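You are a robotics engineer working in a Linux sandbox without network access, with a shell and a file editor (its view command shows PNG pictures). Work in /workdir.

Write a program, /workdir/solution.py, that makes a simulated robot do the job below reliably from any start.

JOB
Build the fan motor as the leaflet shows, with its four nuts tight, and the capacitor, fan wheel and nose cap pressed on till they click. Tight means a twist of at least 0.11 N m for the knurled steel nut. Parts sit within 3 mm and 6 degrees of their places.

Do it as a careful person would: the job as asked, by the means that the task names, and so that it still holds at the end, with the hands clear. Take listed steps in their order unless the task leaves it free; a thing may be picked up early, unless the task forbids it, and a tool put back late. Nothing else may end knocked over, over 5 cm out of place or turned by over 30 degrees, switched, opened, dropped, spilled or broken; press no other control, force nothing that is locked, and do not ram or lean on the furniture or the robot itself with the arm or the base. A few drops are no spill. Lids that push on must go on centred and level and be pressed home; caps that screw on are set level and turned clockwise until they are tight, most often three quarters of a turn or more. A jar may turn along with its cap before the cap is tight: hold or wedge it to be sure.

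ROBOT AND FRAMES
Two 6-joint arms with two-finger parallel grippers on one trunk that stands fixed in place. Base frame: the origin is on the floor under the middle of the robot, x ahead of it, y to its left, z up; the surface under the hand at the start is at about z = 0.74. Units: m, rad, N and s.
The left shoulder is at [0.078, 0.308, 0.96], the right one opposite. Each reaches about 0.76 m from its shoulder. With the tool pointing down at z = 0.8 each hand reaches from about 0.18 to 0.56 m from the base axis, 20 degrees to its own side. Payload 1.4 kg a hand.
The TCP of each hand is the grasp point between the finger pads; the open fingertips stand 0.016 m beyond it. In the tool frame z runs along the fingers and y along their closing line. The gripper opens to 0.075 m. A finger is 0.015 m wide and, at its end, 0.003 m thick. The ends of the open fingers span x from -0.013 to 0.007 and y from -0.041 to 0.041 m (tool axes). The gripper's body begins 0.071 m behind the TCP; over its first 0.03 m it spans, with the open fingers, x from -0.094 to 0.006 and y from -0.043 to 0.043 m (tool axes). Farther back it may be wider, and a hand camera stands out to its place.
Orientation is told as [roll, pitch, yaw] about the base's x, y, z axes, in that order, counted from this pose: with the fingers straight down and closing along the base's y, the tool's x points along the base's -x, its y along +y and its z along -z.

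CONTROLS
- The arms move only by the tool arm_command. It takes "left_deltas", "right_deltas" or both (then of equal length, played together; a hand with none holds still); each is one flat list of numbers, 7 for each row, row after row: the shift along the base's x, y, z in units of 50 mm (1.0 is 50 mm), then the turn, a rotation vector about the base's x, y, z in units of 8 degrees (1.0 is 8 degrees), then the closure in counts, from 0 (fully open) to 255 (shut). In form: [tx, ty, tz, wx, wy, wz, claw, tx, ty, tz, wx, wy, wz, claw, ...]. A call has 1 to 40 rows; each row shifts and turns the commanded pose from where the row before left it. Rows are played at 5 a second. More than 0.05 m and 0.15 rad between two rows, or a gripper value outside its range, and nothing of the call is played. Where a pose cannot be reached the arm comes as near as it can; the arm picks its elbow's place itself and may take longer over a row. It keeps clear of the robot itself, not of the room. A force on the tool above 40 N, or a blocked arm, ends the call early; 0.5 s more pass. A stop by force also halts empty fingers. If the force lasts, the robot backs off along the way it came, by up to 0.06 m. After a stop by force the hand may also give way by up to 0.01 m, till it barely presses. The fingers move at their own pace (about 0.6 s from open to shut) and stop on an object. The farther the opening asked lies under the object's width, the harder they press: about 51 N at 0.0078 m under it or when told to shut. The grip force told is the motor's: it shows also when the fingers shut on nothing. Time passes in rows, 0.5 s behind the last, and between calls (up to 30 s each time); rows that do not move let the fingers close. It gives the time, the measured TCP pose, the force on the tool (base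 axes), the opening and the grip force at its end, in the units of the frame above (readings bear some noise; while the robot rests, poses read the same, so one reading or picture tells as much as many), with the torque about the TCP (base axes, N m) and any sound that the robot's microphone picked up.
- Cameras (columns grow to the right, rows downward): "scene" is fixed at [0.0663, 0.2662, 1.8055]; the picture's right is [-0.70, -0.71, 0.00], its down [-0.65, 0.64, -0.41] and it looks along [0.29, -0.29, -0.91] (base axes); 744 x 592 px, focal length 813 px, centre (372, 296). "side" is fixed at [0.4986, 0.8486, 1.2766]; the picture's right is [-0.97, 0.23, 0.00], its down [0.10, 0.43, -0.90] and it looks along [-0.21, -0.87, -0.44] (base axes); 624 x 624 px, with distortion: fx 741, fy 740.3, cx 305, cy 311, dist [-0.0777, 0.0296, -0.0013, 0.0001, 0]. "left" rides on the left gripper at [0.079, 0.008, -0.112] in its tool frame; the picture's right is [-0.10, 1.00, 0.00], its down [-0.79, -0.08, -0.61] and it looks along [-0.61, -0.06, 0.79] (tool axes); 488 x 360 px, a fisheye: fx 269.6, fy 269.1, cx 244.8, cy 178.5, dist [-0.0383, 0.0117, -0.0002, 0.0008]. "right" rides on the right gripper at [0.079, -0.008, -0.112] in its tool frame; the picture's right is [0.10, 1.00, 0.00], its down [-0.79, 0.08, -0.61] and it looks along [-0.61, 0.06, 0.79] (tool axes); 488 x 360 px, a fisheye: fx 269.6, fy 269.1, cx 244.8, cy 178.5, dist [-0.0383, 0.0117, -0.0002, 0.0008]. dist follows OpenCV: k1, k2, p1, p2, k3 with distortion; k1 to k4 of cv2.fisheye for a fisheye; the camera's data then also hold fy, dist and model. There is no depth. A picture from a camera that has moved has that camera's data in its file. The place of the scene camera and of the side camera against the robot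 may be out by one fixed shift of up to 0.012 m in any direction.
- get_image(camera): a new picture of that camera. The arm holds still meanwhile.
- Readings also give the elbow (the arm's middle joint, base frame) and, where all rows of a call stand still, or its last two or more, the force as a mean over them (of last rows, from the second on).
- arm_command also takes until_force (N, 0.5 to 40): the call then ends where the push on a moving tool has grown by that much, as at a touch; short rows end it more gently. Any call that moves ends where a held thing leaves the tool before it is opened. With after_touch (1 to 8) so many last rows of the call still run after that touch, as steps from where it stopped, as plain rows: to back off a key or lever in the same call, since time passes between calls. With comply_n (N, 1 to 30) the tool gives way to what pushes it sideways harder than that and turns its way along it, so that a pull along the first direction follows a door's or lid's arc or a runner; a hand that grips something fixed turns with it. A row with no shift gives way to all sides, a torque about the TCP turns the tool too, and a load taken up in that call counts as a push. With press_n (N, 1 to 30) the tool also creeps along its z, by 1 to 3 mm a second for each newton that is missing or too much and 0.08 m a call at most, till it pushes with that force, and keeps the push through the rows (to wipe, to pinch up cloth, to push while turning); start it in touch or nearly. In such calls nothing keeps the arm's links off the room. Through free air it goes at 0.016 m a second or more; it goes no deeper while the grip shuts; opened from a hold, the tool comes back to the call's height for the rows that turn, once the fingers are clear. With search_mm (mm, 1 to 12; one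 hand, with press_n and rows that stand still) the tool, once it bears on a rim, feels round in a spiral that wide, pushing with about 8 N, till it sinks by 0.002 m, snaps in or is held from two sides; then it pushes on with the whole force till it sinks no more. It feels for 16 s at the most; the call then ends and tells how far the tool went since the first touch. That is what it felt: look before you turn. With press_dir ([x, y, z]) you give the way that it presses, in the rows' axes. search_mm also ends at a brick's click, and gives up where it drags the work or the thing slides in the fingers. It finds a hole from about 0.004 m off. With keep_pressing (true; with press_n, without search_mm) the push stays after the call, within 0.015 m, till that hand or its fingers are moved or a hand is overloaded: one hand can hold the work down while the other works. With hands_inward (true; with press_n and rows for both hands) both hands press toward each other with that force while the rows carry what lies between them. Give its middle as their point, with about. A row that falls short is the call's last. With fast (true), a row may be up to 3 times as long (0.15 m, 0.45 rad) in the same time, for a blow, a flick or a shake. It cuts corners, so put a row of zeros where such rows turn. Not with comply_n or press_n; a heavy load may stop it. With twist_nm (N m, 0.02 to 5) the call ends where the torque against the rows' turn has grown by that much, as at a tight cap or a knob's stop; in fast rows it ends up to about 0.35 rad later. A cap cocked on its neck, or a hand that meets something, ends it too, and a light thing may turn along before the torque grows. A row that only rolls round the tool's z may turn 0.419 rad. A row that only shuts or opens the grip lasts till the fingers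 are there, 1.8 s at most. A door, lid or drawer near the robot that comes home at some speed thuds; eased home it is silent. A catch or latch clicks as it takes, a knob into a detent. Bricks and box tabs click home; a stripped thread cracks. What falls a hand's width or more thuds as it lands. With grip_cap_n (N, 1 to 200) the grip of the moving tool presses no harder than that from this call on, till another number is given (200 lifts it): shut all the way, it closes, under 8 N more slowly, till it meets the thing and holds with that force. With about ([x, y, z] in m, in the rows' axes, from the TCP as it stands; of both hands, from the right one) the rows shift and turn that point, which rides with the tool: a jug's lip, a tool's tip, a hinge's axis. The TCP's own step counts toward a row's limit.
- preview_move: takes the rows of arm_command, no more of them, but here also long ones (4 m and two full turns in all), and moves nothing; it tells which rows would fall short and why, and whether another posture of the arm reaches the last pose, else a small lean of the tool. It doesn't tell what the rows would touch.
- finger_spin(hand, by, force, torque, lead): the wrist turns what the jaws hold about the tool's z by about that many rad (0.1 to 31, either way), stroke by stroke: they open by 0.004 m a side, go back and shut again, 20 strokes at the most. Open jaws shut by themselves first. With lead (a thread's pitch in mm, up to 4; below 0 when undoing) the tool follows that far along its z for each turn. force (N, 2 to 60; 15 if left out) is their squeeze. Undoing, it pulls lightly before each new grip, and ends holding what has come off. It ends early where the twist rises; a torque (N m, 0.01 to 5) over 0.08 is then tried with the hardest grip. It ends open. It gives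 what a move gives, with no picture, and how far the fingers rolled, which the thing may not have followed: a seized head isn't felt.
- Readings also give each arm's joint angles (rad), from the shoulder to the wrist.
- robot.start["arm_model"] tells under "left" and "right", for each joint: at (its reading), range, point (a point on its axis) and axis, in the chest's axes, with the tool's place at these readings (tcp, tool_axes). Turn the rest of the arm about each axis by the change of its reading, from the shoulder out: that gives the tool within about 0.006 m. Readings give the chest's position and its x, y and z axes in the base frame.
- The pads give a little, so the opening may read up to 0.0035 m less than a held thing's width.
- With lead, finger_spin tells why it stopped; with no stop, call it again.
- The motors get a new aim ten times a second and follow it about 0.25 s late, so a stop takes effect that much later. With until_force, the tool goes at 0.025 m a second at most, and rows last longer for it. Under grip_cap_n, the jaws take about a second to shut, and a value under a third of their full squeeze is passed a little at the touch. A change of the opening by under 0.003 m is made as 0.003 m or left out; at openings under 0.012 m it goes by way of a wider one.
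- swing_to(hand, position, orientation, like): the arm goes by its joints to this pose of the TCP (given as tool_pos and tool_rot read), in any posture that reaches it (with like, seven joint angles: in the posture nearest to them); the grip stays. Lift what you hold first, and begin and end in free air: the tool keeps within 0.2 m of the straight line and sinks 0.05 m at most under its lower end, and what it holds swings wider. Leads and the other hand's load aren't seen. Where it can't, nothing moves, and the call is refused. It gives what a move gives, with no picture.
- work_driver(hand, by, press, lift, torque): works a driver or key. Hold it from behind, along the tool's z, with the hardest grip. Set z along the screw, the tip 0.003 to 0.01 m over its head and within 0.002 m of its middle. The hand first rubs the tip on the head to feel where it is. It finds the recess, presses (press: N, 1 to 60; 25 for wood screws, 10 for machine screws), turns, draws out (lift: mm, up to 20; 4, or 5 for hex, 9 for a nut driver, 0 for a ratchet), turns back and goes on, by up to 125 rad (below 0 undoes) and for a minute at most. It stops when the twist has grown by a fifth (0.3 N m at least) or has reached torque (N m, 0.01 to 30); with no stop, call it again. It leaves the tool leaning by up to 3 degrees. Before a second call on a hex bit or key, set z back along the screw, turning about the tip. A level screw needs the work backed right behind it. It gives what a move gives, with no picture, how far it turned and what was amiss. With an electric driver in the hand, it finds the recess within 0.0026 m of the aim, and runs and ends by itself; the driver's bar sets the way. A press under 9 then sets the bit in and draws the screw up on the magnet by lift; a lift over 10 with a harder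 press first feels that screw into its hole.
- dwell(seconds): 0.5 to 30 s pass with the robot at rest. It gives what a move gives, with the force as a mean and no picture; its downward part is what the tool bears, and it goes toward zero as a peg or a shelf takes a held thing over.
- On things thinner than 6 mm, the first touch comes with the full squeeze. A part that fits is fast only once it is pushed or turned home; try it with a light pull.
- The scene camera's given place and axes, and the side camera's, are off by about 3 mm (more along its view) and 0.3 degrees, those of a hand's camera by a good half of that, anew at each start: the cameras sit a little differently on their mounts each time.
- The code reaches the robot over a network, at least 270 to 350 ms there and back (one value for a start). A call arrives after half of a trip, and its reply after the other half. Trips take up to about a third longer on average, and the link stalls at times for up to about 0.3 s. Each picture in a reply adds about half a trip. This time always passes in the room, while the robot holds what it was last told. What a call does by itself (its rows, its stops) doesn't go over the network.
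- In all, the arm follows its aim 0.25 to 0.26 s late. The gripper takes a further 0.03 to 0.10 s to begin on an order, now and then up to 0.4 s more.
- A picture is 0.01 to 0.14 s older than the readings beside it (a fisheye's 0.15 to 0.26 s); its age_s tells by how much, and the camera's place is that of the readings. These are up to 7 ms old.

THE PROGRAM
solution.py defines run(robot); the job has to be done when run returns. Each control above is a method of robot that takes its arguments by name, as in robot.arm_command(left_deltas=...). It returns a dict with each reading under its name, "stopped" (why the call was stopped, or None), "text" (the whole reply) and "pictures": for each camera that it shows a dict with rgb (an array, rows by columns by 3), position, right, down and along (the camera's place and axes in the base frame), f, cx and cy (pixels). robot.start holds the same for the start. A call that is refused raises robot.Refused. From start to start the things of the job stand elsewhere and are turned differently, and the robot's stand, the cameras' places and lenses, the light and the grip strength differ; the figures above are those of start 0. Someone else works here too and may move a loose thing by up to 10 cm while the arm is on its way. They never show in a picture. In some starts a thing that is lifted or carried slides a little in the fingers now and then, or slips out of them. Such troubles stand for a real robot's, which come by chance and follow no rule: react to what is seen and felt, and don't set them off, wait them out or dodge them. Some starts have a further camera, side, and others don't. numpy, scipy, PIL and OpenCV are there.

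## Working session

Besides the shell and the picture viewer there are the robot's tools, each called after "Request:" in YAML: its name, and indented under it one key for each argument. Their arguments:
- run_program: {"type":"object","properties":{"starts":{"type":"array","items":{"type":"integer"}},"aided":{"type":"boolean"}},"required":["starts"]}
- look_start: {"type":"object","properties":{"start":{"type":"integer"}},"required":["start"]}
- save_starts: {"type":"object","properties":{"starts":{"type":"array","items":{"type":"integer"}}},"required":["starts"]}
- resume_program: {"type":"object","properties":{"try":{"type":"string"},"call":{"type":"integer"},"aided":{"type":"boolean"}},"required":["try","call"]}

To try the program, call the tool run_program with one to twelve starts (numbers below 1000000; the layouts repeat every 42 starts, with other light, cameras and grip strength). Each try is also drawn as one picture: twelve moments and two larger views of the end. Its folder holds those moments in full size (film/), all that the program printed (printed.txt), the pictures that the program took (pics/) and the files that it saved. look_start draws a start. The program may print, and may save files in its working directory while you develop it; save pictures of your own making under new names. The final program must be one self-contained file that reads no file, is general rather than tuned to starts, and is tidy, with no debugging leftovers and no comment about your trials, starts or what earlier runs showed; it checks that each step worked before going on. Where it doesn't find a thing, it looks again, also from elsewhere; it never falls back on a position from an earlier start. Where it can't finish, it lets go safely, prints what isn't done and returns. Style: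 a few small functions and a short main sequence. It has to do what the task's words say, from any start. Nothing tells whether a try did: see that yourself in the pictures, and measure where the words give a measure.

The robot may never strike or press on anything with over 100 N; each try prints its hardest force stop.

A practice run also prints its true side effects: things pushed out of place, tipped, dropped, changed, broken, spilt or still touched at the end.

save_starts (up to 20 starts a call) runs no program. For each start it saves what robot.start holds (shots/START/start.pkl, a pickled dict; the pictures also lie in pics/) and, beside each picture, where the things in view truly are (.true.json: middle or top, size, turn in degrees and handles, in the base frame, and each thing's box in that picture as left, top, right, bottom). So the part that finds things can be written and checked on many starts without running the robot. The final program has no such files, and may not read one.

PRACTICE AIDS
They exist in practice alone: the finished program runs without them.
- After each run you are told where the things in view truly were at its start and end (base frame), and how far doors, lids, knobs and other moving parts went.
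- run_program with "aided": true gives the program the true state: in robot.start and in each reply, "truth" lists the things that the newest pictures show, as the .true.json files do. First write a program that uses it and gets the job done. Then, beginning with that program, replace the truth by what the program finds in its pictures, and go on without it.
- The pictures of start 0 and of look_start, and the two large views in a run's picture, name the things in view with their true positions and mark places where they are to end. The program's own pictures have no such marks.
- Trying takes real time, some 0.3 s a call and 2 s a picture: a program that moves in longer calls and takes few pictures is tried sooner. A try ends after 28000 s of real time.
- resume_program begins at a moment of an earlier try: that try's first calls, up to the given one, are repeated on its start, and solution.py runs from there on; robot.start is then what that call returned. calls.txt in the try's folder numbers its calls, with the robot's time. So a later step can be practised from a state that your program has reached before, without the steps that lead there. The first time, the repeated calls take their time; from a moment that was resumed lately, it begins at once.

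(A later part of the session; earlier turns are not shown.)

```bash
cd /workdir && cat src/h_plan.py
```

```text
# ---------------------------------------------------------------- choosing a grasp and a way

LEANS = np.array([frame(turn=-Y * lean * DEG) for lean in range(-35, 56, 5)])
TIPS = np.array([(0.007, 0, 0.016), (-0.0055, 0, 0.016)])
PINCH = np.array([-0.001, 0, 0.009])
TO_TAKE, TO_FREE = 0.012, 0.006  # how much wider than a part the fingers open
MEETING = [(0.37, 0, 0.92), (0.31, 0, 0.92)]  # where the hands meet, in the robot's frame
BACK_OFF = frame(-0.07 * Z)  # how a hand draws back from the other
Move = namedtuple("Move", "cost arm width hold goal way", defaults=(np.inf, None, None, None, None, None))


def cheapest(moves):
    return min(moves, key=lambda move: move.cost, default=Move())


def spun(pose, turns):
    """The poses that look like this one."""
    return np.array([pose @ frame(turn=Z * k * 2 * np.pi / turns) for k in range(turns)])


def grasps(kind, pose):
    """The tool poses that grip a part, and the widths between the fingers."""
    tools, widths = [], []
    for width, height, axis in kind.grips:
        if axis is None and abs(pose[2, 2]) > 0.8:
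            axes = spun(pose, ROUND)[:, :3, 1]
        else:
            axes = np.outer((1, -1), unit(np.cross(pose[:3, 2], Z)) if axis is None else pose[:3, :3] @ axis)
        place = carry(pose, Z * height)
        floor = floor_at(place)
        sunk = min(0.0055, place[2] - floor - MM)
        for across in axes[np.abs(axes[:, 2]) < 0.3]:
            upright, back = np.eye(4), unit(np.cross(Z, across))
            upright[:3, :3] = np.c_[back, across, np.cross(back, across)]
            leaning = upright @ LEANS
            rise = (leaning[:, 2, :3] @ (PINCH - TIPS).T).max(1, keepdims=True) - sunk
            step = (floor_at(place - 0.016 * back) - floor_at(place + 0.016 * back)) * (floor < 0)  # keeps off the mat's edge
            leaning[:, :3, 3] = place - leaning[:, :3, :3] @ PINCH + Z * (rise + 0.18 * abs(step)) + 0.27 * step * back
            tools, widths = tools + list(leaning), widths + [width] * len(LEANS)
    return np.array(tools).reshape(-1, 4, 4), widths


def crowding(world, bodies, poses):
    """A cost that grows as the bodies, on a way through some poses, come near to things; infinite where they touch."""
    cost = 0
    for pose in poses:
        gaps = world.gaps_to(bodies, pose)
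        if gaps.min() < 0.3 * MM:
            return np.inf
        cost = max(cost, 3 * np.exp(-gaps / (1.5 * MM)).sum() + np.exp(-gaps.min() / (5 * MM)))
        if gaps.min() > 0.012:
            break
    return cost


class Planner:
    """Weighs the ways to get one part to its seat."""

    def __init__(self, cell, part, seat):
        self.cell, self.part, self.kind, self.memory = cell, part, part.kind, {}
        self.seats = raised(cell.motor @ spun(seat, self.kind.turns), self.kind.drop)
        self.world = Obstacles(cell.room(cell.arms[0], but=part))

    def crowded(self, tool, width, spare):
        key = (width, spare, (tool * 1e4 + 0.37).round().astype(int).tobytes())
        if key not in self.memory:
            way = (self.cell.arms[0].above(tool, height) for height in (0, 0.012, 0.025, 0.04, 0.06))
            self.memory[key] = crowding(self.world, swept_hand(width - MM, width + spare), way)
        return self.memory[key]

    def best(self, pose, goals, extras, way, arms=None, beside=()):
        """The best move from a pose to one of some goals, which have extra costs. The bodies beside go with the part."""
        best, kind = Move(), self.kind
        itself = Obstacles(moved(pose, [(kind.solids, np.eye(4)), *beside]))
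        picks, widths = grasps(kind, pose)
        turns = (0, -0.4, -0.8) if kind is NUT and way == "seat" else (0,)
        grips = inv(pose) @ picks
        if way == "mat" and kind.turns == ROUND:  # any of its diameters may be the one that it is tilted about
            grips = np.array([frame(turn=-Z * np.arctan2(grip[1, 1], grip[0, 1])) @ grip for grip in grips])
        places = np.array([goals[:, None] @ frame(turn=Z * turn) @ grips for turn in turns])
        lean = None if way == "hand" else 20 * DEG
        after = places[0] @ BACK_OFF if way == "hand" else raised(places[0], 0.03 if way == "mat" else kind.depth + 0.02)
        for arm in arms or self.cell.arms:
            costs = strain(arm, picks) + strain(arm, raised(picks, 0.03)) + extras[:, None]
            if way == "hand":
                costs[places[0, ..., 1, 2] * np.sign(arm.shoulder[1, 3]) > 0.1] = np.inf  # the wrist keeps to its own side
            if way == "seat":
                costs += 8 * (places[0, ..., 2, 2] > -0.73)  # the wrist yields where the fingers lean far
            if len(turns) > 1:
                costs[:, picks[:, 2, 0] > -0.1] = np.inf  # only a view from the side shows which way up a nut is
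            able = np.isfinite(costs)
            costs[able] += strain(arm, places[:, able], lean).mean(0) + strain(arm, after[able], lean)
            taking = {}
            for g, k in zip(*np.unravel_index(np.argsort(costs, axis=None), costs.shape)):
                cost, width = costs[g, k], widths[k]
                if cost >= best.cost:
                    break
                for place in places[:, g, k]:
                    if cost + taking.get(k, 0) < best.cost:
                        cost += self.crowded(place, width, TO_FREE) / len(turns)
                if cost < best.cost and k not in taking:
                    taking[k] = (crowding(itself, swept_hand(width + TO_TAKE, width + TO_TAKE), [picks[k], raised(picks[k], 0.015)])
                                 + self.crowded(picks[k], width, TO_TAKE))
                if cost + taking.get(k, 0) < best.cost:
                    hold = inv(picks[k]) @ pose
                    best = Move(cost + taking[k], arm, width, hold, places[0, g, k] @ hold, way)
        return best

    def to_seat(self, pose, **limits):
        """The best move of an upright part to its seat."""
        return self.best(pose, self.seats, np.zeros(len(self.seats)), "seat", **limits) if pose[2, 2] > 0.8 else Move()

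    def meetings(self):
        """For each giving arm: the poses in which the other hand can take the part, their costs, and that hand."""
        found = []
        for giver, taker in itertools.permutations(self.cell.arms):
            last = self.to_seat(self.seats[0], arms=[taker])
            tools = np.vstack([hand_poses(carry(taker.base, point), np.arange(-12, 12) * 15 * DEG, [0, 0.2, 0.4])
                               for point in MEETING])
            for hold in spun(last.hold, min(self.kind.turns, 12)) if last.arm else []:
                waiting = moved(inv(hold), hand(last.width + TO_TAKE) + [(CAMERA, np.eye(4))])
                costs = 2 * strain(taker, tools) + last.cost
                found.append((giver, (tools @ hold)[costs < last.cost + 6], costs[costs < last.cost + 6], waiting))
        return found

    def to_hand(self, pose):
        """The best move of a part that lies on the mat to where the other hand can take it upright."""
        if floor_at(carry(pose, self.kind.middle)) < 0:
            return Move()
        return cheapest(self.best(pose, goals, costs, "hand", [giver], waiting) for giver, goals, costs, waiting in self.meetings)

    def free_spots(self):
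        """A few places on the mat, far apart, with room to set the part down."""
        spots = np.mgrid[-0.15:0.08:0.02, -0.3:0.3:0.02, 0:1].reshape(3, -1).T
        points = self.world.points[(self.world.points[:, 2] > 0) & (self.world.points[:, 2] < 0.15)]
        room = cdist(spots[:, :2], points[:, :2]).min(1) - self.kind.radius
        chosen = []
        while room.max() > 0.015 and len(chosen) < 7:
            chosen.append(spots[np.argmax(np.minimum(room, 0.05) - 0.05 * np.abs(spots[:, 1]) - (room <= 0.015))])
            room[np.linalg.norm(spots - chosen[-1], axis=1) < 0.075] = 0
        return chosen

    def stages(self, tilt, ways):
        """Poses in which to let go of the part so that it comes to rest with a tilt; with the costs from there on."""
        kind, goals, extras = self.kind, [], []
        slips = {0: 0, 20: 3, -20: 3} if 90 in kind.tilts else {0: 0}
        for spot in self.free_spots():
            cost = None
            for yaw in range(0, 360, 45 if tilt else 15):
                if cost is None or tilt or kind.turns < ROUND:
                    cost = cheapest(way(resting(kind, spot, tilt, yaw)) for way in ways).cost + 5
                for slip, extra in slips.items():
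                    alike = spun(resting(kind, spot, tilt + slip, yaw), 2 if tilt == 90 else 1)
                    goals, extras = goals + list(alike), extras + [cost + extra] * len(alike)
        return np.array(goals).reshape(-1, 4, 4), np.array(extras)

    def next_move(self):
        """The move to the seat; or, where that is awkward, to a place from which it is easier."""
        kind, pose = self.kind, self.part.pose
        ways = [lambda start: self.to_seat(start) if kind.stands or start[2, 2] > 0.8 else self.to_hand(start)]
        move = ways[0](pose)
        for tilt in [0] * kind.stands + [90] * (90 in kind.tilts) + [180] * int(pose[2, 2] < -0.8):
            if move.cost < 5 + 10 * len(ways):
                break
            goals, extras = self.stages(tilt, ways)
            ways.append(functools.partial(self.best, goals=goals, extras=extras, way="mat"))
            move = cheapest([move, ways[-1](pose)])
        return move


def widest_arc(cell, nut):
    """The arm and its tool poses, in clockwise order, for the widest stroke round a nut at its seat."""
    width = NUT.grips[0][0]
    tools = grasps(NUT, cell.motor @ nut.seat)[0].reshape(ROUND, -1, 4, 4)[::-1, 7:]
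    world, fingers = Obstacles(cell.room(cell.arms[0], but=nut)), swept_hand(width - MM, width + TO_FREE + MM)
    strains = np.array([strain(arm, tools) for arm in cell.arms])
    for k in np.argwhere(np.isfinite(strains).any(0)):
        gap = world.gaps_to(fingers, tools[tuple(k)]).min()
        strains[(..., *k)] += np.inf if gap < 1.5 * MM else 4 * np.exp(-gap / (2 * MM))
    arcs = [(strains[a, steps % ROUND, lean].max() + 40 / count, a, lean, steps % ROUND)
            for a, first, lean in np.argwhere(np.isfinite(strains)) for count in range(2, 11)
            for steps in [np.arange(first, first + count + 1)]]
    cost, a, lean, steps = min(arcs, key=lambda arc: arc[0], default=(np.inf,) * 4)
    if cost == np.inf:
        raise Trouble("no hand has room to turn a nut")
    return cell.arms[a], tools[steps, lean]
```

```bash
cd /workdir && cat src/i_work.py
```

```text
# ---------------------------------------------------------------- taking and setting down

def refit(cell, view, part, doubt):
    """Corrects the pose of a part; tells how well it fits the view."""
    fit = Fit([view], [part.body], doubt, part.middle, cell.bodies(but=part))
    log('  refit',part.kind.name,'q %.2f n %d'%(fit.quality,fit.count),six(fit.step))
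    if fit.quality > 0.3:
        part.pose = fit.motion @ part.pose
    log_shot(cell,view,part,'%.2f'%fit.quality)
    return fit.quality


def slack(arm, slide):
    """The doubt about a part that may have slid in the fingers by so many mm."""
    axes = np.kron(np.eye(2), arm.tool[:3, :3])
    own = np.diag(np.square([slide * MM, 0.2 * MM, slide * MM, 0.3 * DEG, 3 * slide * DEG, 0.3 * DEG]))
    return axes @ own @ axes.T + spread(0, slide, 0, 2 * slide)


def centred(kind, hold, move):
    """The pose in the hand into which the shutting fingers force a part."""
    _, height, axis = next(grip for grip in kind.grips if grip[0] == move.width)
    across = unit(hold[1, :3] * (1, 1, 0)) if axis is None else move.hold[1, :3]
    place = carry(hold, Z * height)
    return twist(np.r_[-Y * place[1], np.cross(hold[:3, :3] @ across, Y)], place) @ hold


def holds(arm):
    """Whether the part is still between the fingers."""
    return arm.part and arm.opening > min(width for width, _, _ in arm.part.kind.grips) - 4.5 * MM


def come_to(arm, goal, within):
    if not arm.settle(goal, within):
        raise Trouble("the arm does not get there")


def confirm(cell, view, part, doubt, least):
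    """Makes sure that a part is where and how it was seen."""
    if refit(cell, view, part, doubt) < least:
        cell.distrust(part)
        raise Trouble("the %s is not where it was" % part.kind.name)
    if part.kind in TWO_ENDED and part in cell.loose() and turn_round([view], part, doubt, cell.bodies(but=part), 3):
        part.home = None
        raise Trouble("the %s lies the other way round" % part.kind.name)


def take(cell, part, move):
    """Shuts a hand on a part that rests or that the other hand holds out."""
    arm, kind, giver = move.arm, part.kind, cell.other(move.arm)
    top = carry(part.pose, kind.corners)[:, 2].max()
    doubt = spread(3, 3, 2, 3) if giver.part else spread(2, 0.2, 1.5 if kind in (CAPACITOR, FAN) else 0.2, 4)
    grasp = part.pose @ inv(move.hold)
    cell.open_clear(arm, move.width + TO_TAKE)
    cell.travel(arm, arm.above(grasp, max(0.03, top + 0.03 - grasp[2, 3])))
    for height, share, least in (0.012, 1, 0.3), (0, 0.3, 0.2):
        confirm(cell, cell.look(arm), part, share * doubt, least)
        come_to(arm, raised(part.pose @ inv(move.hold), height), 1.2 * MM)
    hold = centred(kind, inv(arm.tool) @ part.pose, move)
    with suppress(Trouble):  # the robot may take a part that squashes for one that has left
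        arm.go(opening=move.width - 0.5 * MM if kind is FELT else 0)
    log('  gap %.1f force %.1f'%(arm.opening*1000,arm.feel('grip_force')))
    if not -4.5 * MM < arm.opening - move.width < 3 * MM or arm.feel("grip_force") < 1.5:
        raise Trouble("the fingers missed the %s" % kind.name)
    arm.part, arm.hold, arm.clicked = part, hold, False
    if giver.part:
        giver.part = None
        giver.go(giver.tool @ BACK_OFF, opening=giver.opening + TO_TAKE)
    view, part.pose = cell.look(arm), arm.tool @ hold
    refit(cell, view, part, slack(arm, 0.6))
    arm.hold = inv(arm.tool) @ part.pose
    log('  hold off plan',six(gap_between(arm.hold,move.hold)))


def pick(cell, part, move):
    """Takes a part up."""
    arm = move.arm
    take(cell, part, move)
    part.home, low = part.pose, arm.tool
    arm.go(raised(low, 0.014))
    if arm.tool[2, 3] < low[2, 3] + 0.003:
        raise Trouble("the %s does not come up" % part.kind.name)
    arm.go(arm.above(low, 0.035))
    check_hold(cell, arm)


def hand_over(cell, planner, move):
    """Holds the part out and takes it with the other hand. Gives that hand's move."""
    giver, part = move.arm, move.arm.part
    cell.travel(giver, holding(giver, move.goal))
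    watch(cell, giver)
    beside = moved(inv(giver.hold), hand(giver.opening) + [(CAMERA, np.eye(4))])
    move = planner.to_seat(part.pose, arms=[cell.other(giver)], beside=beside)
    log_move(part,move)
    if move.arm is None:
        raise Trouble("the other hand cannot take the %s" % part.kind.name)
    take(cell, part, move)
    part.home = frame(planner.free_spots()[0]) @ frame(turn=rotvec(part.pose))
    return move


def watch(cell, arm):
    """Looks where the hand and the motor are, and whether the part has slid in the fingers. Tells whether it is seen."""
    part, view = arm.part, cell.look(arm)
    if not holds(arm):
        raise Trouble("the %s slipped from the fingers" % part.kind.name)
    if size(arm.tool[:2, 3]) < 0.1:
        cell.find_motor(view)
    part.pose, known = arm.tool @ arm.hold, cell.bodies(but=part)
    firm, slid = (Fit([view], [part.body], slack(arm, slide), part.middle, known, 100) for slide in (0.15, 2))
    log('  watch firm %.2f n %d'%(firm.quality,firm.count),six(firm.step),'slid %.2f'%slid.quality,six(slid.step))
    fit = slid if slid.quality > 1.3 * firm.quality + 0.05 else firm
    seen = Part(part.kind, fit.motion @ part.pose, fit.quality)
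    if seen.quality < 0.38 and fit.count > 15:
        swings = [twist(np.r_[0, 0, 0, angle * arm.tool[:3, 1]], carry(arm.tool, PINCH)) for angle in (0, -0.3, 0.3, -0.6, 0.6)]
        guesses = [(swing @ raised(part.pose, -drop), slack(arm, 2))
                   for swing in swings for drop in np.arange(0, 0.005 + 0.3 * part.kind.height, 0.004)]
        far = match([view], part.kind, guesses, known)
        log('  far %.2f'%far.quality,six(gap_between(far.pose,part.pose)) if far.quality else '')
        seen = far if far.quality > max(0.35, 1.3 * seen.quality) else seen
    if seen.quality > 0.3:
        part.pose, arm.hold = seen.pose, inv(arm.tool) @ seen.pose
    log_shot(cell,view,part,'%.2f %.2f'%(firm.quality,slid.quality))
    return seen.quality > 0.3


def check_hold(cell, arm):
    if not watch(cell, arm) and not watch(cell, arm):
        raise Trouble("the %s does not sit in the fingers as it should" % arm.part.kind.name)


def holding(arm, pose, height=0.0):
    """The tool pose that holds the part so high above a pose."""
    return raised(pose @ inv(arm.hold), height)


def height_over(arm, pose):
    return (arm.tool @ arm.hold - pose)[2, 3]


def let_go(arm):
    """Opens the fingers a little and draws the hand up."""
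    if arm.part:
        arm.part.pose = arm.tool @ arm.hold
    arm.rest()
    arm.go(opening=arm.opening + TO_FREE + MM)
    arm.part = None
    arm.go(arm.above(arm.tool, 0.03))


def set_down(cell, arm, pose):
    """Sets the held part down in a free place."""
    cell.travel(arm, arm.above(holding(arm, pose), 0.03))
    watch(cell, arm)
    arm.settle(holding(arm, pose, 0.008), 2 * MM)
    arm.go(holding(arm, pose, -MM), speed=0.02)
    let_go(arm)


# ---------------------------------------------------------------- putting parts in

NUDGES = np.array([(0, 0), (-1, 0), (1, 0), (0, 0), (0, 0.8), (0, -0.8), (-2, 0), (2, 0)]) * MM


def rub(arm, centre, *radii):
    """Circles round a tool pose, so that the part finds its hole."""
    circle = np.arange(9) * np.pi / 4
    arm.go(centre, *[frame((r * np.cos(a), r * np.sin(a), 0)) @ centre for r in radii for a in circle], centre)


def sink(arm, pose, height):
    """Lowers the held part to a height above a pose; tells whether it got there."""
    goal = holding(arm, pose, height)
    arm.go(goal, speed=0.015)
    log('  sink to %.1f'%(height*1000),six(gap_between(arm.tool@arm.hold,pose)),arm.feel('force'))
    for radii in (0.002, 0.003), (0.004, 0.005):
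        if height_over(arm, pose) > height + 0.003:
            rub(arm, holding(arm, pose, height_over(arm, pose) - 0.002), *radii)
            arm.go(goal, speed=0.015)
            log('  rubbed     ',six(gap_between(arm.tool@arm.hold,pose)),arm.feel('force'))
    lack = height_over(arm, pose) - height
    arm.learn(raised(goal, lack), 0.3)
    return lack < 0.003


def hover(cell, arm, seat, height, nudge):
    """Holds the part at a height over its seat, nudged along and across the line of sight. Gives the pose aimed at."""
    for _ in range(2):
        watch(cell, arm)
        across = unit(arm.tool[:3, 1] * (1, 1, 0))
        pose = frame(nudge @ [np.cross(across, Z), across]) @ cell.motor @ seat
        arm.settle(holding(arm, pose, height), 0.8 * MM, 2)
    log('  hover',nudge*1000,six(gap_between(arm.tool@arm.hold,pose)))
    return pose


def press(arm, pose):
    """Pushes the held part down towards a pose; tells whether it clicks."""
    for depth in np.arange(0.002, 0.036, 0.002):
        if arm.clicked or arm.feel("force")[2] > (32 if arm.part.kind is FAN else 22) or height_over(arm, pose) < -0.006:
            break
        arm.go(holding(arm, pose, -depth))
        log('  press %.0f'%(depth*1000),six(gap_between(arm.tool@arm.hold,pose)),arm.feel('force'),arm.clicked)
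    return arm.clicked


def lower(cell, arm, seat):
    """Lowers the held part into its seat in short steps. Where it catches, lifts it a little and tries again."""
    kind = arm.part.kind
    level = kind.depth
    for nudge in NUDGES:
        pose, sunk = hover(cell, arm, seat, level + 0.003, nudge), True
        height = min(level, height_over(arm, pose))
        while sunk and height > kind.drop:
            height = max(min(height + 0.001, height_over(arm, pose)) - 0.006, kind.drop)
            sunk = sink(arm, pose, height)
        if kind.clicks and height_over(arm, pose) < 0.008 and press(arm, pose):
            return
        if sunk and not kind.clicks:
            watch(cell, arm)
            if height_over(arm, pose) < kind.drop + 0.004 and size((arm.part.pose - pose)[:2, 3]) < 0.004:
                return
        astray = size((arm.tool @ arm.hold - pose)[:2, 3]) > 0.004
        level = kind.depth if astray else max(height_over(arm, pose) + 0.5 * MM, 0.006 * kind.clicks)
        arm.go(raised(arm.tool, level + 0.01 - height_over(arm, pose)))
    raise Trouble("the %s does not go in" % kind.name)


def start_nut(cell, arm, seat):
    """Sets the held nut on its stud and turns it into the thread."""
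    for nudge in NUDGES:
        pose = hover(cell, arm, seat, NUT.depth + 0.002, nudge)
        arm.go(holding(arm, pose, MM), speed=0.015)
        log('  nut down',six(gap_between(arm.tool@arm.hold,pose)),arm.feel('force'))
        rub(arm, holding(arm, pose, MM), 0.003)
        watch(cell, arm)
        miss = gap_between(arm.part.pose, cell.motor @ seat)
        log('  nut rubbed',six(miss),arm.feel('force'))
        if size(miss[:2]) < 1.5 * MM and miss[2] < NUT.depth - 0.3 * MM:
            return arm.go(*[holding(arm, pose @ frame(turn=-Z * turn), MM) for turn in (0.4, 0.8)])
        arm.go(raised(arm.tool, 0.01))
    raise Trouble("a nut does not go on its stud")


def check_seat(cell, arm, part):
    """Makes sure that a part is in its seat, or a nut on its stud; gives how far above the seat it is."""
    view, kind = cell.look(arm), part.kind
    cell.find_motor(view)
    part.pose = cell.motor @ part.seat
    lifts = np.arange(0.0025 * (kind is NUT), kind.depth, 0.006)
    fits = [Fit([view], [(kind.solids, raised(part.pose, lift))], spread(0.3, 2, 1, 1), part.middle + Z * lift, cell.bodies(but=part), 100)
            for lift in lifts]
    k = np.argmax([max(1.3 * fits[0].quality, 0.4)] + [fit.quality for fit in fits[1:]])
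    lift = lifts[k] + fits[k].step[2]
    log('  seated q %.2f n %d lift %.1f'%(fits[0].quality,fits[0].count,lift*1000),six(fits[0].step),[round(f.quality,2) for f in fits[1:]])
    log_shot(cell,view,part,'seat %.2f'%fits[k].quality,fits[k].motion@raised(part.pose,lifts[k]))
    if fits[k].quality < 0.1 and fits[k].count > 20:
        part.seat = None
        raise Trouble("the %s is not in its seat" % kind.name)
    if lift > 0.003 and kind is not NUT and not kind.clicks and fits[k].quality > 0.4:
        part.pose, part.seat, part.home = raised(part.pose, lift), None, None
        raise Trouble("the %s is stuck above its seat" % kind.name)
    return lift


def insert(cell, arm, goal):
    """Puts the held part into the motor."""
    part, kind = arm.part, arm.part.kind
    seat = raised(inv(cell.motor) @ goal, -kind.drop)
    cell.travel(arm, holding(arm, cell.motor @ seat, max(kind.depth + 0.012, 0.075 - seat[2, 3])))
    if height_over(arm, seat) > kind.depth + 0.02:
        watch(cell, arm)
        arm.go(holding(arm, cell.motor @ seat, kind.depth + 0.012), speed=0.04)
    (start_nut if kind is NUT else lower)(cell, arm, seat)
    part.seat = seat
    let_go(arm)
    check_seat(cell, arm, part)


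def tighten(cell, nut):
    """Turns a nut down in strokes till it has twice taken well over the torque that counts as tight."""
    arm, arc = widest_arc(cell, nut)
    width, firm = NUT.grips[0][0], 0
    log('  arc',len(arc),tool_txt(arm,arc[0]),tool_txt(arm,arc[-1]))
    cell.open_clear(arm, width + TO_FREE + MM)
    cell.travel(arm, raised(arc[0], 0.03))
    cell.look(arm)
    come_to(arm, raised(arc[0], 0.018), MM)
    for stroke in range(int(9 * ROUND / (len(arc) - 1))):
        if stroke % 3 == 0:
            lift = check_seat(cell, arm, nut)
            come_to(arm, raised(arc[0], lift), 1.5 * MM)
        arm.go(*raised(arc[1:], lift - MM), opening=0)
        if arm.opening < width - 4.5 * MM:
            nut.seat = None
            raise Trouble("a nut came off its stud")
        nut.twists.append(arm.feel("moment")[2])
        firm += lift < 1.5 * MM and nut.twists[-1] > np.median(nut.twists) + 0.14
        log('  stroke',stroke,'lift %.2f'%(lift*1000),'Mz',nut.twists[-1],six(gap_between(arm.tool,raised(arc[-1],lift-MM)))[:3],arm.feel('force'),'gap %.1f'%(arm.opening*1000),arm.reply.get('heard',''))
        if firm == 2:
            return let_go(arm)
        arm.go(*raised(arc[-2::-1], lift), opening=width + TO_FREE + MM)
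    raise Trouble("a nut does not get tight")


# ---------------------------------------------------------------- the job

def clear_hands(cell):
    """After a mishap: puts what a hand holds back where it came from, and frees the hands."""
    for arm in cell.arms:
        arm.rest()
        if holds(arm) and arm.part.seat is None:
            arm.go(raised(arm.tool, 0.02 + arm.part.kind.depth * (size(arm.tool[:2, 3]) < 0.07)), speed=0.03)
            set_down(cell, arm, arm.part.home)
        elif arm.part or arm.feel("grip_force") > 1.5:
            let_go(arm)


def advance(cell, kind, seat):
    """Moves a part of this kind into its seat, or to a place from which that is easier."""
    part = cell.find(kind)
    planner, part.home = Planner(cell, part, seat), part.pose
    move = planner.next_move()
    log_move(part,move)
    if move.arm is None:
        cell.distrust(part)
        raise Trouble("no hand can take the %s to its place" % kind.name)
    pick(cell, part, move)
    if move.way == "hand":
        move = hand_over(cell, planner, move)
    (insert if move.way == "seat" else set_down)(cell, move.arm, move.goal)


def install(cell, kind, seat):
    """Gets a part into its seat, by as many moves and tries as that takes."""
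    troubled = False
    for _ in range(12):
        try:
            if troubled:
                clear_hands(cell)
            troubled = False
            for part in cell.parts:
                if part.kind is kind and part.seat is not None and size((part.seat - seat)[:3, 3]) < MM:
                    return tighten(cell, part) if kind is NUT else None
            advance(cell, kind, seat)
        except Trouble as trouble:
            print("trying again:", trouble)
            log_trouble(cell,trouble)
            troubled = True
    raise Trouble("the %s could not be put in" % kind.name)


def run(robot):
    cell = Cell(robot)
    steps = [(kind, seat) for kind in STEPS for seat in kind.seats]
    try:
        cell.find_bench()
        while steps:
            install(cell, *steps[0])
            steps.pop(0)
    except Trouble as trouble:
        print("stopped:", trouble, "- not done:", ", ".join(kind.name for kind, _ in steps))
        with suppress(Trouble):
            clear_hands(cell)
    for arm in cell.arms:
        with suppress(Trouble):
            cell.park(arm)
```

```bash
cd /workdir && cat devrun.py xa.py dev.py tools.py sm.sh devdraw.py build.py ed.py
```

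```text
import pickle, time, os, sys, traceback
np.set_printoptions(suppress=True,linewidth=200)
T0=time.time(); LIMIT=dict(troubles=2,each=1,real=3600)
class Spy:
    def __init__(s,r,n=0): s._r=r; s.n=n; s.start=r.start; s.Refused=r.Refused; s.t=0
    def __getattr__(s,name):
        f=getattr(s._r,name)
        def g(**k):
            s.n+=1
            if time.time()-T0>LIMIT['real']: raise RuntimeError('out of real time')
            try: out=f(**k)
            except s.Refused as e: log('REFUSED',name,str(e)[:200]); raise
            s.t=out.get('time',s.t)
            if out.get('heard'): log('  HEARD',out['heard'],'call',s.n)
            return out
        return g
KINDS={k.name:k for k in STEPS}
def save(cell,name):
    st=dict(n=cell.robot.n,motor=cell.motor,parts=[(p.kind.name,p.pose,p.seat,p.home,p.quality) for p in cell.parts],
        arms=[{k:(cell.parts.index(v) if k=='part' and v else {a:b for a,b in v.items() if a!='pictures'} if k=='reply' else v) for k,v in a.__dict__.items() if k!='robot'} for a in cell.arms])
    pickle.dump(st,open(f'ck_{name}.pkl','wb')); log('CHECKPOINT',name,'call',cell.robot.n,'t',cell.robot.t,'real',round(time.time()-T0),'cpu',round(time.process_time()))
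def load(robot,path):
    st=pickle.load(open(path,'rb')); cell=Cell.__new__(Cell); cell.robot=Spy(robot,st['n']); cell.motor=st['motor']; cell.parts=[]; cell.duds=[]; cell.turns=itertools.cycle((.9,-.9,0))
    for n,pose,seat,*home in st['parts']: p=Part(KINDS[n],pose,home[1] if len(home)>1 else .5); p.seat=seat; p.home=home[0] if home else None; cell.parts.append(p)
    cell.arms=[]
    for d in st['arms']:
        a=Arm.__new__(Arm); a.__dict__.update(d); a.robot=cell.robot; a.__dict__.setdefault('lead',np.zeros(6)); a.__dict__.setdefault('clicked',False)
        if a.part is not None: a.part=cell.parts[a.part]
        a.adopt(a.errors,a.doubt); cell.arms.append(a)
    return cell
def tool_txt(arm,T):
    y=T[:3,1]; h=np.arctan2(-y[0],y[1])
    return '%s head %d lean %d q %s'%(arm.side,h/DEG,np.arctan2(T[:2,2]@[np.cos(h),np.sin(h)],-T[2,2])/DEG,arm.angles_to(T).round(1).tolist())
SHOTS=[]; NAME=['x']
LOG=open('log.txt','w') if 'dev' not in globals() else None
def log(*a):
    if LOG: print(*a,file=LOG,flush=True)
def pose_txt(p): return '%s at %s tilt %d yaw %d'%(p.kind.name,(p.middle*1000).round().tolist(),np.arccos(np.clip(p.pose[2,2],-1,1))/DEG,np.arctan2(p.pose[1,0],p.pose[0,0])/DEG)
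def log_move(part,m):
    direct=m.way=='seat'
    if m.arm: log('MOVE',m.way,'%.1f'%m.cost,pose_txt(part),tool_txt(m.arm,part.pose@inv(m.hold)),'->',tool_txt(m.arm,m.goal@inv(m.hold)),'' if direct else pose_txt(Part(part.kind,m.goal)))
def keep_views(views,name): pickle.dump([({k:(cv2.imencode('.png',x)[1] if k=='rgb' else x) for k,x in v.lens.items()},v.pose,[p for _,p in v.riders]) for v in views],open(name,'wb'))
def log_survey(cell,views):
    for p in cell.loose(): log('  found',pose_txt(p),'q %.2f'%p.quality)
    keep_views(views,'views_%d.pkl'%cell.robot.n); save(cell,'survey%d'%cell.robot.n)
def log_found(cell,views,part):
    p=cell.parts[0]; new=p.kind is part.kind and p.seat is None and not hasattr(p,'old'); log('  again',pose_txt(p) if new else 'none','q %.2f'%p.quality)
    for q in cell.parts: q.old=1
    keep_views(views,'views_%d.pkl'%cell.robot.n)
    for v in views: log_shot(cell,v,p if new else part,'again')
def log_trouble(cell,t):
    log('TROUBLE',t,'call',cell.robot.n); save(cell,'trouble%d'%cell.robot.n); LIMIT['troubles']-=1
    if LIMIT['troubles']<0: raise RuntimeError('too many troubles')
def log_shot(cell,view,part,text,pose=None):
    if not LOG: return
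    pose=part.pose if pose is None else pose
    with open('poses.pkl','ab') as f: pickle.dump((cell.robot.n,text,view.pose,[p for _,p in view.riders],part.kind.name,pose,cell.motor),f)
    r=max(40,min(80,int(part.kind.radius*1000*2.2)))
    im=draw(view,[[(part.kind.solids,pose)]],100/r,(carry(pose,part.kind.middle),r,r),[]); im=cv2.resize(im,(200,200))
    cv2.putText(im,'%d %s'%(cell.robot.n,text),(3,13),0,.45,(0,255,255),1,cv2.LINE_AA); SHOTS.append(im)
def dump(name='shots.jpg',cols=7):
    if not SHOTS: return
    M=np.zeros(((len(SHOTS)+cols-1)//cols*200,cols*200,3),np.uint8)
    for k,i in enumerate(SHOTS): M[k//cols*200:k//cols*200+200,k%cols*200:k%cols*200+200]=i
    cv2.imwrite(name,M); SHOTS.clear()
def chatty():
    loc=Arm.locate
    def locate(self,*a,**k):
        fit,st=loc(self,*a,**k); log('   look q %.2f n %d'%(fit.quality,fit.count),six(fit.step)); return fit,st
    Arm.locate=locate
def go_on(cell,only=None,stop=None):
    """dev main loop: installs what is not yet seated"""
    for n,(kind,k) in enumerate([(kind,k) for kind in STEPS for k in range(len(kind.seats))]):
        if k<sum(p.kind is kind and p.seat is not None for p in cell.parts) or only and kind not in only: continue
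        name='%02d%s'%(n,kind.name.split()[-1]); log('=====',name)
        LIMIT['troubles']=LIMIT['each']
        try: install(cell,kind,kind.seats[k])
        except Exception as e:
            log('FAILED',traceback.format_exc()); print('FAILED',name,repr(e)); save(cell,'fail')
            if kind not in (CAPACITOR,FELT,SLEEVE,NUT,COLLAR) or 'real time' in repr(e): return
            try: clear_hands(cell)
            except Exception as e: log('FAILED',traceback.format_exc()); return
        finally: dump('s_%s.jpg'%name)
        save(cell,name)
        if stop and name.startswith(stop): break
    for arm in cell.arms: cell.park(arm)
    print('done')
def begin(robot):
    cell=Cell(Spy(robot)); cell.find_bench(); chatty(); return cell
def run(robot):
    LIMIT.update(real=7500,each=4)
    cell=begin(robot)
    go_on(cell)
dev=True
import glob, pickle, sys, time
from mont import mont
for f in sorted(glob.glob('/workdir/src/*.py')): exec(compile(open(f).read(),f,'exec'),globals())
exec(open('/workdir/devdraw.py').read())
from truth import *
import warnings; warnings.simplefilter('ignore')
SURVEYS=[30,45,48,49,57,58,60,61,67,70,73,78,83]
def survey(s):
    f=glob.glob(f'runs/00[89]_start{s}/survey.pkl')[0]
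    out,arms=pickle.load(open(f,'rb'))
    return [View(p,pose,[(s_,r) for (s_,_),r in zip(hand(.0752),rid)]) for p,pose,rid in out],arms
def bench_of(s):
    f=[t for t in truth(s%42) if 'felt' in t['name']][0]['centre']; return np.array([f[0]+.01,f[1]-.14,.751])
def nearest(vs,p,n):
    c=[(size(p-v.eye),k) for k,v in enumerate(vs) if v.shows(p[None])[0] and not hidden(v.hand,v.eye,p[None])[0]]
    return [vs[k] for _,k in sorted(c)[:n]]
NAMES={'bush':BUSH,'felt':FELT,'core':CORE,'rotor':ROTOR,'collar':COLLAR,'sleeve':SLEEVE,'plate':PLATE,'nut':NUT,'capac':CAPACITOR,'fan':FAN}
def true_parts(s):
    return [([k for n,k in NAMES.items() if n in t['name']][0],np.array(t['centre'])-bench_of(s),t['tilt'],t['yaw']) for t in truth(s%42)]
exec(open('/workdir/devrun.py').read())
exec(open('/workdir/tools.py').read())
class R: start=None; Refused=Exception
def fake(s,found=True):
    cell=load(R,'runs/027_start0/ck_survey28.pkl'); d=bench_of(s)-bench_of(0)
    for a in cell.arms: a.stand=frame(-d)@a.stand; a.adopt(a.errors,a.doubt)
    nose=[p for p in cell.parts if p.kind is NOSE]; cell.parts=[]
    f=glob.glob(f'runs/027_start{s}/ck_survey2*.pkl')
    if f and found: cell.parts=load(R,f[0]).parts; return cell
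    if found and os.path.exists(f'v/found{s}.pkl'):
        cell.parts=[Part(KINDS[n],p) for n,p in pickle.load(open(f'v/found{s}.pkl','rb'))]; return cell
    late=[]
    for t in truth(s%42):
        k=[k for n,k in NAMES.items() if n in t['name']][0]; p=np.array(t['centre'])-bench_of(s); tilt,yaw=t['tilt'],t['yaw']
        if tilt>30: late.append((k,p,tilt,yaw,t))
        else: cell.parts.append(Part(k,true_pose(k,p,tilt,yaw,t)))
    rng=np.random.default_rng(s)
    for k,p,tilt,yaw,t in late:
        W=Obstacles(cell.bodies()[1:]); c=[true_pose(k,p,tilt,y,t) for y in rng.uniform(0,360,30)]
        if k is CAPACITOR and abs(tilt-90)>5: c=[true_pose(k,p,tilt,y,t) for y in (0,180)]; c=[max(c,key=lambda q:q[0,2]*np.sign(90-tilt))]
        if k is NUT: c=[true_pose(k,p,tilt,yaw,t)]
        cell.parts.append(Part(k,max(c,key=lambda q:min(W.gaps_to(Obstacles([(k.solids,np.eye(4))]),q).min(),.003))))
    W=Obstacles(cell.bodies()[1:]+[(BENCH[2:],np.eye(4))])
    while True:
        q=frame((rng.uniform(-.17,.09),rng.uniform(-.35,.35),0))
        if W.gaps_to(Obstacles([(NOSE.solids,np.eye(4))]),q).min()>.015: break
    cell.parts.append(Part(NOSE,q))
    return cell
def true_pose(k,p,tilt,yaw,t):
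    R_=frame(turn=Z*(yaw+90)*DEG)@frame(turn=X*tilt*DEG)
    if tilt>30: R_=frame(turn=Z*(yaw+LIE.get(k,0))*DEG)@frame(turn=X*tilt*DEG)
    lo,hi=k.corners[:,2].min(),k.corners[:,2].max()
    pose=frame(p)@R_@frame(-Z*(lo+hi)/2)
    if k in (FELT,PLATE): return STANDS[k]
    return pose
LIE={CAPACITOR:-90}
import json
from PIL import Image
def pic(path):
    d=json.load(open(path+'.json')); d['rgb']=np.array(Image.open(path+'.png').convert('RGB')); return d
def kept(path):
    out=[]
    for lens,pose,rid in pickle.load(open(path,'rb')):
        lens=dict(lens); lens['rgb']=cv2.imdecode(lens['rgb'],1)
        out.append(View(lens,pose,[(s_,r) for (s_,_),r in zip(hand(.0752),rid)]))
    return out
def names(cell,part):
    out=[('bench%d'%k,[s],np.eye(4)) for k,s in enumerate(BENCH)]+[('motor',*b) for b in cell.built()]+[(p.kind.name,*p.body) for p in cell.loose() if p is not part]+[('trunk',TRUNK,cell.arms[0].base)]
    return [(n,Obstacles([(s,p)])) for n,s,p in out]
def why(cell,kind,at=None,lim=.004):
    part=min([p for p in cell.loose() if p.kind is kind],key=lambda p:size(p.middle[:2]*1000-at) if at else 0); print(pose_txt(part), 'x-axis z %.2f'%part.pose[2,0], 'low %.1f'%(carry(part.pose,kind.corners)[:,2].min()*1000))
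    picks,widths=grasps(kind,part.pose); N=names(cell,part); itself=Obstacles([part.body])
    for T,w in list(zip(picks,widths))[::1]:
        c=[round(float(strain(a,T)+strain(a,raised(T,.03))),1) for a in cell.arms]
        if min(c)==np.inf: continue
        H=swept_hand(w-MM,w+TO_TAKE); g=sorted((min(o.gaps_to(H,cell.arms[0].above(T,h)).min() for h in (0,.012,.025,.04,.06)),n) for n,o in N)[:3]
        if g[0][0]>-lim: print(tool_txt(cell.arms[int(np.argmin(c))],T).split(' q')[0],c,['%s %.1f'%(n,x*1000) for x,n in g if x<.005],'self %.1f'%(itself.gaps_to(swept_hand(w+TO_TAKE,w+TO_TAKE),T).min()*1000))
def judge(s,parts):
    T=true_parts(s); out=[]
    for kind in STEPS:
        P=[p for p in parts if p.kind is kind]; txt='-'*(len(kind.seats)-len(P))
        for part in P:
            c=carry(part.pose,Z*kind.height/2); d,tilt=min([(size(c-p),tl) for k,p,tl,_ in T if k is kind] or [(0,0)])
            e=np.arccos(np.clip(part.pose[2,2],-1,1))/DEG
            txt+=' %d'%(part.quality*100)+('(%.0fmm,%d/%d)'%(d*1000,e,tilt) if d>(.015 if kind is FAN else .0025) or abs(e-tilt)>8 else '')
        out.append(kind.name.split()[-1][:4]+':'+txt)
    return ' '.join(out)
import re
def first(pat): return sorted(glob.glob(pat),key=lambda x:int(re.findall(r'(\d+)\.pkl',x)[0]))[0]
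CASES=[('031',s) for s in (0,1,2,3,4,5,8,9,10,11,12,13)]+[('old',s) for s in SURVEYS]
def case(run,s):
    if run=='old': vs,arms=survey(s); foot=arms[0][0]
    else: vs=kept(first(f'runs/{run}_start{s}/views_*.pkl')); foot=load(R,first(f'runs/{run}_start{s}/ck_survey*.pkl')).arms[0].base
    return vs,[(BENCH,np.eye(4)),(BASE,np.eye(4)),(TRUNK,foot)]
#!/bin/bash
# sm.sh run [from] [to] : overview
for d in $(ls -dv runs/$1_start*); do echo "#### $d"; sed -n "/===== ${2:-00}/,/===== ${3:-zz}/p" $d/log.txt | grep -E "^(=====|MOVE|TROUBLE|  HEARD|REFUSED|  again)" | sed -E 's/ q \[[^]]*\]//g; s/\.0([],])/\1/g' | cut -c1-${W:-170}; done
def draw(view,groups,s=2,crop=None,others=[],flip=True):
    im=cv2.resize(np.ascontiguousarray(view.lens['rgb'][...,::-1]),None,fx=s,fy=s,interpolation=cv2.INTER_CUBIC)
    for n,bodies in enumerate(groups):
        if not bodies: continue
        P,N,K=view.outline(bodies,others)
        for p in view.project(P): cv2.circle(im,(int(((p[0]+.5)*s-.5)*16),int(((p[1]+.5)*s-.5)*16)),12,[(255,0,255),(0,255,0),(255,255,0),(0,0,255)][n%4],-1,cv2.LINE_AA,4)
    if crop is not None:
        (u,v),w,h=view.project(np.array(crop[0])),crop[1],crop[2]
        u=int(np.clip(u,w,488-w)); v=int(np.clip(v,h,360-h)); im=im[int((v-h)*s):int((v+h)*s),int((u-w)*s):int((u+w)*s)]
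    return np.ascontiguousarray(im[::-1,::-1]) if flip else im
def six(v): return np.r_[v[:3]/MM,v[3:]/DEG].round(1).tolist()
import sys,glob
s=''.join(open(f).read() for f in sorted(glob.glob('/workdir/src/*.py')))
for f in sys.argv[1:]: s+='\n'+open(f).read()
open('/workdir/solution.py','w').write(s.rstrip()+'\n'); compile(s,'solution.py','exec')
def sub(f,a,b,n=1):
    f=f if '.' in f else __import__('glob').glob('/workdir/src/%s*.py'%f)[0]
    s=open(f).read(); assert s.count(a)>=1,(f,a); assert n==0 or s.count(a)==n,(f,a,s.count(a)); open(f,'w').write(s.replace(a,b))
def between(f,a,b,new):
    f=f if '.' in f else __import__('glob').glob('/workdir/src/%s*.py'%f)[0]
    s=open(f).read(); i=s.index(a); j=s.index(b,i) if b else len(s); open(f,'w').write(s[:i]+new+s[j:])
```

```bash
cd /workdir && for d in $(ls -dv runs/035_start*); do echo "#### $d"; grep -E "^(TROUBLE|FAILED|CHECKPOINT [0-9])" $d/log.txt | sed -E 's/CHECKPOINT ([0-9a-z]+) call ([0-9]+) t ([0-9]+).*/[\1 c\2 t\3]/; s/TROUBLE //; s/FAILED.*/FAILED/' | cut -c1-80 | tr '\n' ';'; echo; done
```

```text
#### runs/035_start156
[00bush c55 t142];[01capacitor c87 t200];[02ring c114 t276];[03core c145 t335];[04rotor c176 t390];the red collar does not sit in the fingers as it should call 191;the red collar does not sit in the fingers as it should call 220;the red collar does not sit in the fingers as it should call 249;the red collar does not sit in the fingers as it should call 277;the red collar is not where it was call 300;FAILED;[05collar c302 t818];the sleeve is stuck above its seat call 357;[06sleeve c388 t1014];[07sleeve c416 t1082];[08sleeve c442 t1137];[09sleeve c473 t1216];[10plate c508 t1272];[11nut c592 t1555];the nut is not where it was call 596;the nut is not where it was call 612;the nut is not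 where it was call 627;the nut is not where it was call 642;the nut is not where it was call 657;FAILED;[12nut c659 t1957];the nut is not where it was call 672;the nut is not where it was call 684;the nut is not where it was call 697;the nut is not where it was call 708;the nut is not where it was call 717;FAILED;[13nut c719 t2247];the nut is not where it was call 726;no hand can take the nut to its place call 732;no hand can take the nut to its place call 764;the fingers missed the nut call 804;the nut is not where it was call 816;FAILED;[14nut c818 t2572];[15wheel c856 t2637];[16cap c884 t2693];
#### runs/035_start175
[00bush c52 t145];the capacitor is not where it was call 56;the capacitor is not where it was call 65;the capacitor is not where it was call 74;the capacitor is not where it was call 84;the capacitor is not where it was call 94;FAILED;[01capacitor c96 t339];[02ring c127 t420];[03core c164 t492];[04rotor c196 t556];[05collar c231 t643];[06sleeve c259 t711];[07sleeve c286 t788];the sleeve is not where it was call 290;[08sleeve c334 t898];[09sleeve c365 t970];[10plate c396 t1022];[11nut c481 t1298];a nut does not get tight call 568;[12nut c594 t1725];the right arm stopped in row 12 (right hand): the held thing left the tool; the ;the right arm stopped in row 13 (right hand): the held thing left the tool; the ;a nut came off its stud call 747;the nut is not where it was call 759;the nut is not where it was call 768;FAILED;[13nut c770 t2352];the nut is not where it was call 777;the nut is not where it was call 814;the nut is not where it was call 827;the nut is not where it was call 840;the nut is not where it was call 854;FAILED;[14nut c856 t2688];[15wheel c894 t2768];the nose cap does not sit in the fingers as it should call 928;the nose cap is not where it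 was call 945;the nose cap does not sit in the fingers as it should call 1042;there is no free way call 1067;the fingers missed the nose cap call 1088;FAILED;
#### runs/035_start186
[00bush c56 t142];the capacitor is not where it was call 60;the right arm fell short call 69;the capacitor is not where it was call 78;the capacitor is not where it was call 87;the capacitor is not where it was call 96;FAILED;[01capacitor c98 t304];[02ring c128 t378];[03core c160 t433];[04rotor c203 t516];[05collar c239 t599];[06sleeve c269 t672];the sleeve is not in its seat call 297;the sleeve does not go in call 431;the sleeve does not go in call 552;the sleeve does not go in call 668;the sleeve does not go in call 787;FAILED;[07sleeve c797 t1889];[08sleeve c830 t1979];the sleeve is not where it was call 833;[09sleeve c868 t2072];[10plate c903 t2135];[11nut c981 t2372];a nut does not go on its stud call 1073;a nut does not go on its stud call 1202;there is no free way call 1205;there is no free way call 1208;there is no free way call 1211;FAILED;FAILED;
#### runs/035_start204
[00bush c54 t139];the capacitor is not where it was call 58;no hand can take the capacitor to its place call 64;no hand can take the capacitor to its place call 70;the capacitor is not where it was call 81;the capacitor is not where it was call 90;FAILED;[01capacitor c92 t261];[02ring c124 t327];the left arm stopped in row 18 (left hand): the held thing left the tool; the co;the core is not where it was call 151;the core is not where it was call 238;the core is not where it was call 325;the core is not where it was call 412;FAILED;
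#### runs/035_start226
[00bush c52 t139];the capacitor is not where it was call 56;the capacitor is not where it was call 67;the capacitor is not where it was call 78;the capacitor is not where it was call 89;the capacitor is not where it was call 100;FAILED;[01capacitor c102 t401];[02ring c137 t509];[03core c168 t566];[04rotor c201 t628];[05collar c238 t720];[06sleeve c264 t791];[07sleeve c291 t864];[08sleeve c319 t944];[09sleeve c347 t1014];the right arm stopped in row 6 (right hand): the held thing left the tool; the c;[10plate c405 t1114];[11nut c498 t1419];a nut does not get tight call 592;a nut does not get tight call 655;[12nut c688 t2140];the nut is not where it was call 692;the nut is not where it was call 701;the nut is not where it was call 710;the nut is not where it was call 719;the nut is not where it was call 728;FAILED;[13nut c730 t2334];the nut is not where it was call 737;the nut is not where it was call 746;the nut is not where it was call 755;the nut is not where it was call 764;the nut is not where it was call 773;FAILED;[14nut c775 t2523];[15wheel c810 t2580];[16cap c834 t2627];
#### runs/035_start292
[00bush c52 t133];the capacitor is not where it was call 56;the capacitor is not where it was call 65;the capacitor does not sit in the fingers as it should call 84;the capacitor is not where it was call 101;[01capacitor c177 t426];[02ring c202 t490];[03core c233 t547];[04rotor c291 t695];the red collar does not sit in the fingers as it should call 304;[05collar c356 t872];[06sleeve c384 t934];[07sleeve c413 t1002];[08sleeve c441 t1076];[09sleeve c469 t1131];[10plate c503 t1192];the right arm stopped in row 8 (right hand): the held thing left the tool; the c;[11nut c653 t1688];[12nut c745 t2035];[13nut c831 t2334];[14nut c906 t2588];[15wheel c940 t2638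];[16cap c964 t2683];
#### runs/035_start337
[00bush c54 t142];[01capacitor c122 t293];[02ring c148 t363];[03core c179 t416];[04rotor c211 t472];the red collar does not sit in the fingers as it should call 225;[05collar c275 t633];[06sleeve c304 t707];[07sleeve c332 t788];[08sleeve c360 t842];[09sleeve c389 t897];[10plate c425 t965];the nut is not where it was call 430;the nut is not where it was call 441;the nut is not where it was call 452;the nut is not where it was call 463;the nut is not where it was call 474;FAILED;[11nut c476 t1156];the nut is not where it was call 485;the nut is not where it was call 496;the nut is not where it was call 507;the nut is not where it was call 518;the nut is not where it was call 530;FAILED;[12nut c532 t1356];the nut is not where it was call 541;the nut is not where it was call 552;the nut is not where it was call 563;the nut is not where it was call 574;the nut is not where it was call 585;FAILED;[13nut c587 t1559];the nut is not where it was call 596;the nut is not where it was call 607;the nut is not where it was call 618;the nut is not where it was call 629;the nut is not where it was call 641;FAILED;[14nut c643 t1783];[15wheel c678 t1843];[16cap c704 t1902];
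#### runs/035_start403
[00bush c53 t135];[01capacitor c91 t202];[02ring c117 t253];the core is not where it was call 121;[03core c186 t402];[04rotor c220 t456];[05collar c277 t571];[06sleeve c316 t647];[07sleeve c347 t719];[08sleeve c379 t782];[09sleeve c408 t840];[10plate c455 t929];[11nut c624 t1374];a nut does not go on its stud call 706;a nut does not go on its stud call 803;[12nut c979 t2181];[13nut c1094 t2524];the nut is not where it was call 1098;the nut is not where it was call 1107;no hand can take the nut to its place call 1113;the nut is not in its seat call 1173;the nut is not where it was call 1208;FAILED;[14nut c1210 t2831];[15wheel c1256 t2907];the nose cap is not where it was call 1261;the fingers missed the nose cap call 1302;the nose cap is not where it was call 1393;no hand can take the nose cap to its place call 1425;the nose cap is not where it was call 1460;FAILED;
#### runs/035_start451
[00bush c57 t145];[01capacitor c130 t299];[02ring c160 t360];[03core c228 t509];[04rotor c262 t565];[05collar c313 t665];[06sleeve c365 t768];[07sleeve c395 t838];[08sleeve c427 t904];[09sleeve c456 t967];[10plate c494 t1028];a nut does not go on its stud call 582;a nut does not go on its stud call 686;a nut does not go on its stud call 790;a nut does not go on its stud call 895;a nut does not go on its stud call 996;FAILED;[11nut c1006 t1959];a nut came off its stud call 1118;no hand can take the nut to its place call 1127;no hand can take the nut to its place call 1133;the nut is not where it was call 1142;no hand can take the nut to its place call 1148;FAILED;[12nut c1150 t2279];the nut is not where it was call 1157;no hand can take the nut to its place call 1163;the nut is not where it was call 1172;a nut does not go on its stud call 1271;[13nut c1464 t3048];no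 hand can take the nut to its place call 1464;the nut is not where it was call 1499;the nut is not where it was call 1508;no hand can take the nut to its place call 1514;the nut is not where it was call 1523;FAILED;[14nut c1525 t3275];[15wheel c1569 t3355];the nose cap does not sit in the fingers as it should call 1584;the nose cap is not where it was call 1605;no hand can take the nose cap to its place call 1689;no hand can take the nose cap to its place call 1695;the nose cap is not where it was call 1730;FAILED;
#### runs/035_start630
[00bush c54 t142];[01capacitor c97 t226];[02ring c125 t305];[03core c157 t359];[04rotor c191 t417];[05collar c231 t502];[06sleeve c261 t571];[07sleeve c290 t630];[08sleeve c318 t690];[09sleeve c347 t766];[10plate c383 t832];[11nut c485 t1180];[12nut c562 t1461];the nut lies the other way round call 566;the arm does not get there call 670;[13nut c701 t1961];the nut lies the other way round call 705;a nut does not get tight call 795;[14nut c838 t2482];[15wheel c873 t2534];[16cap c901 t2589];
```

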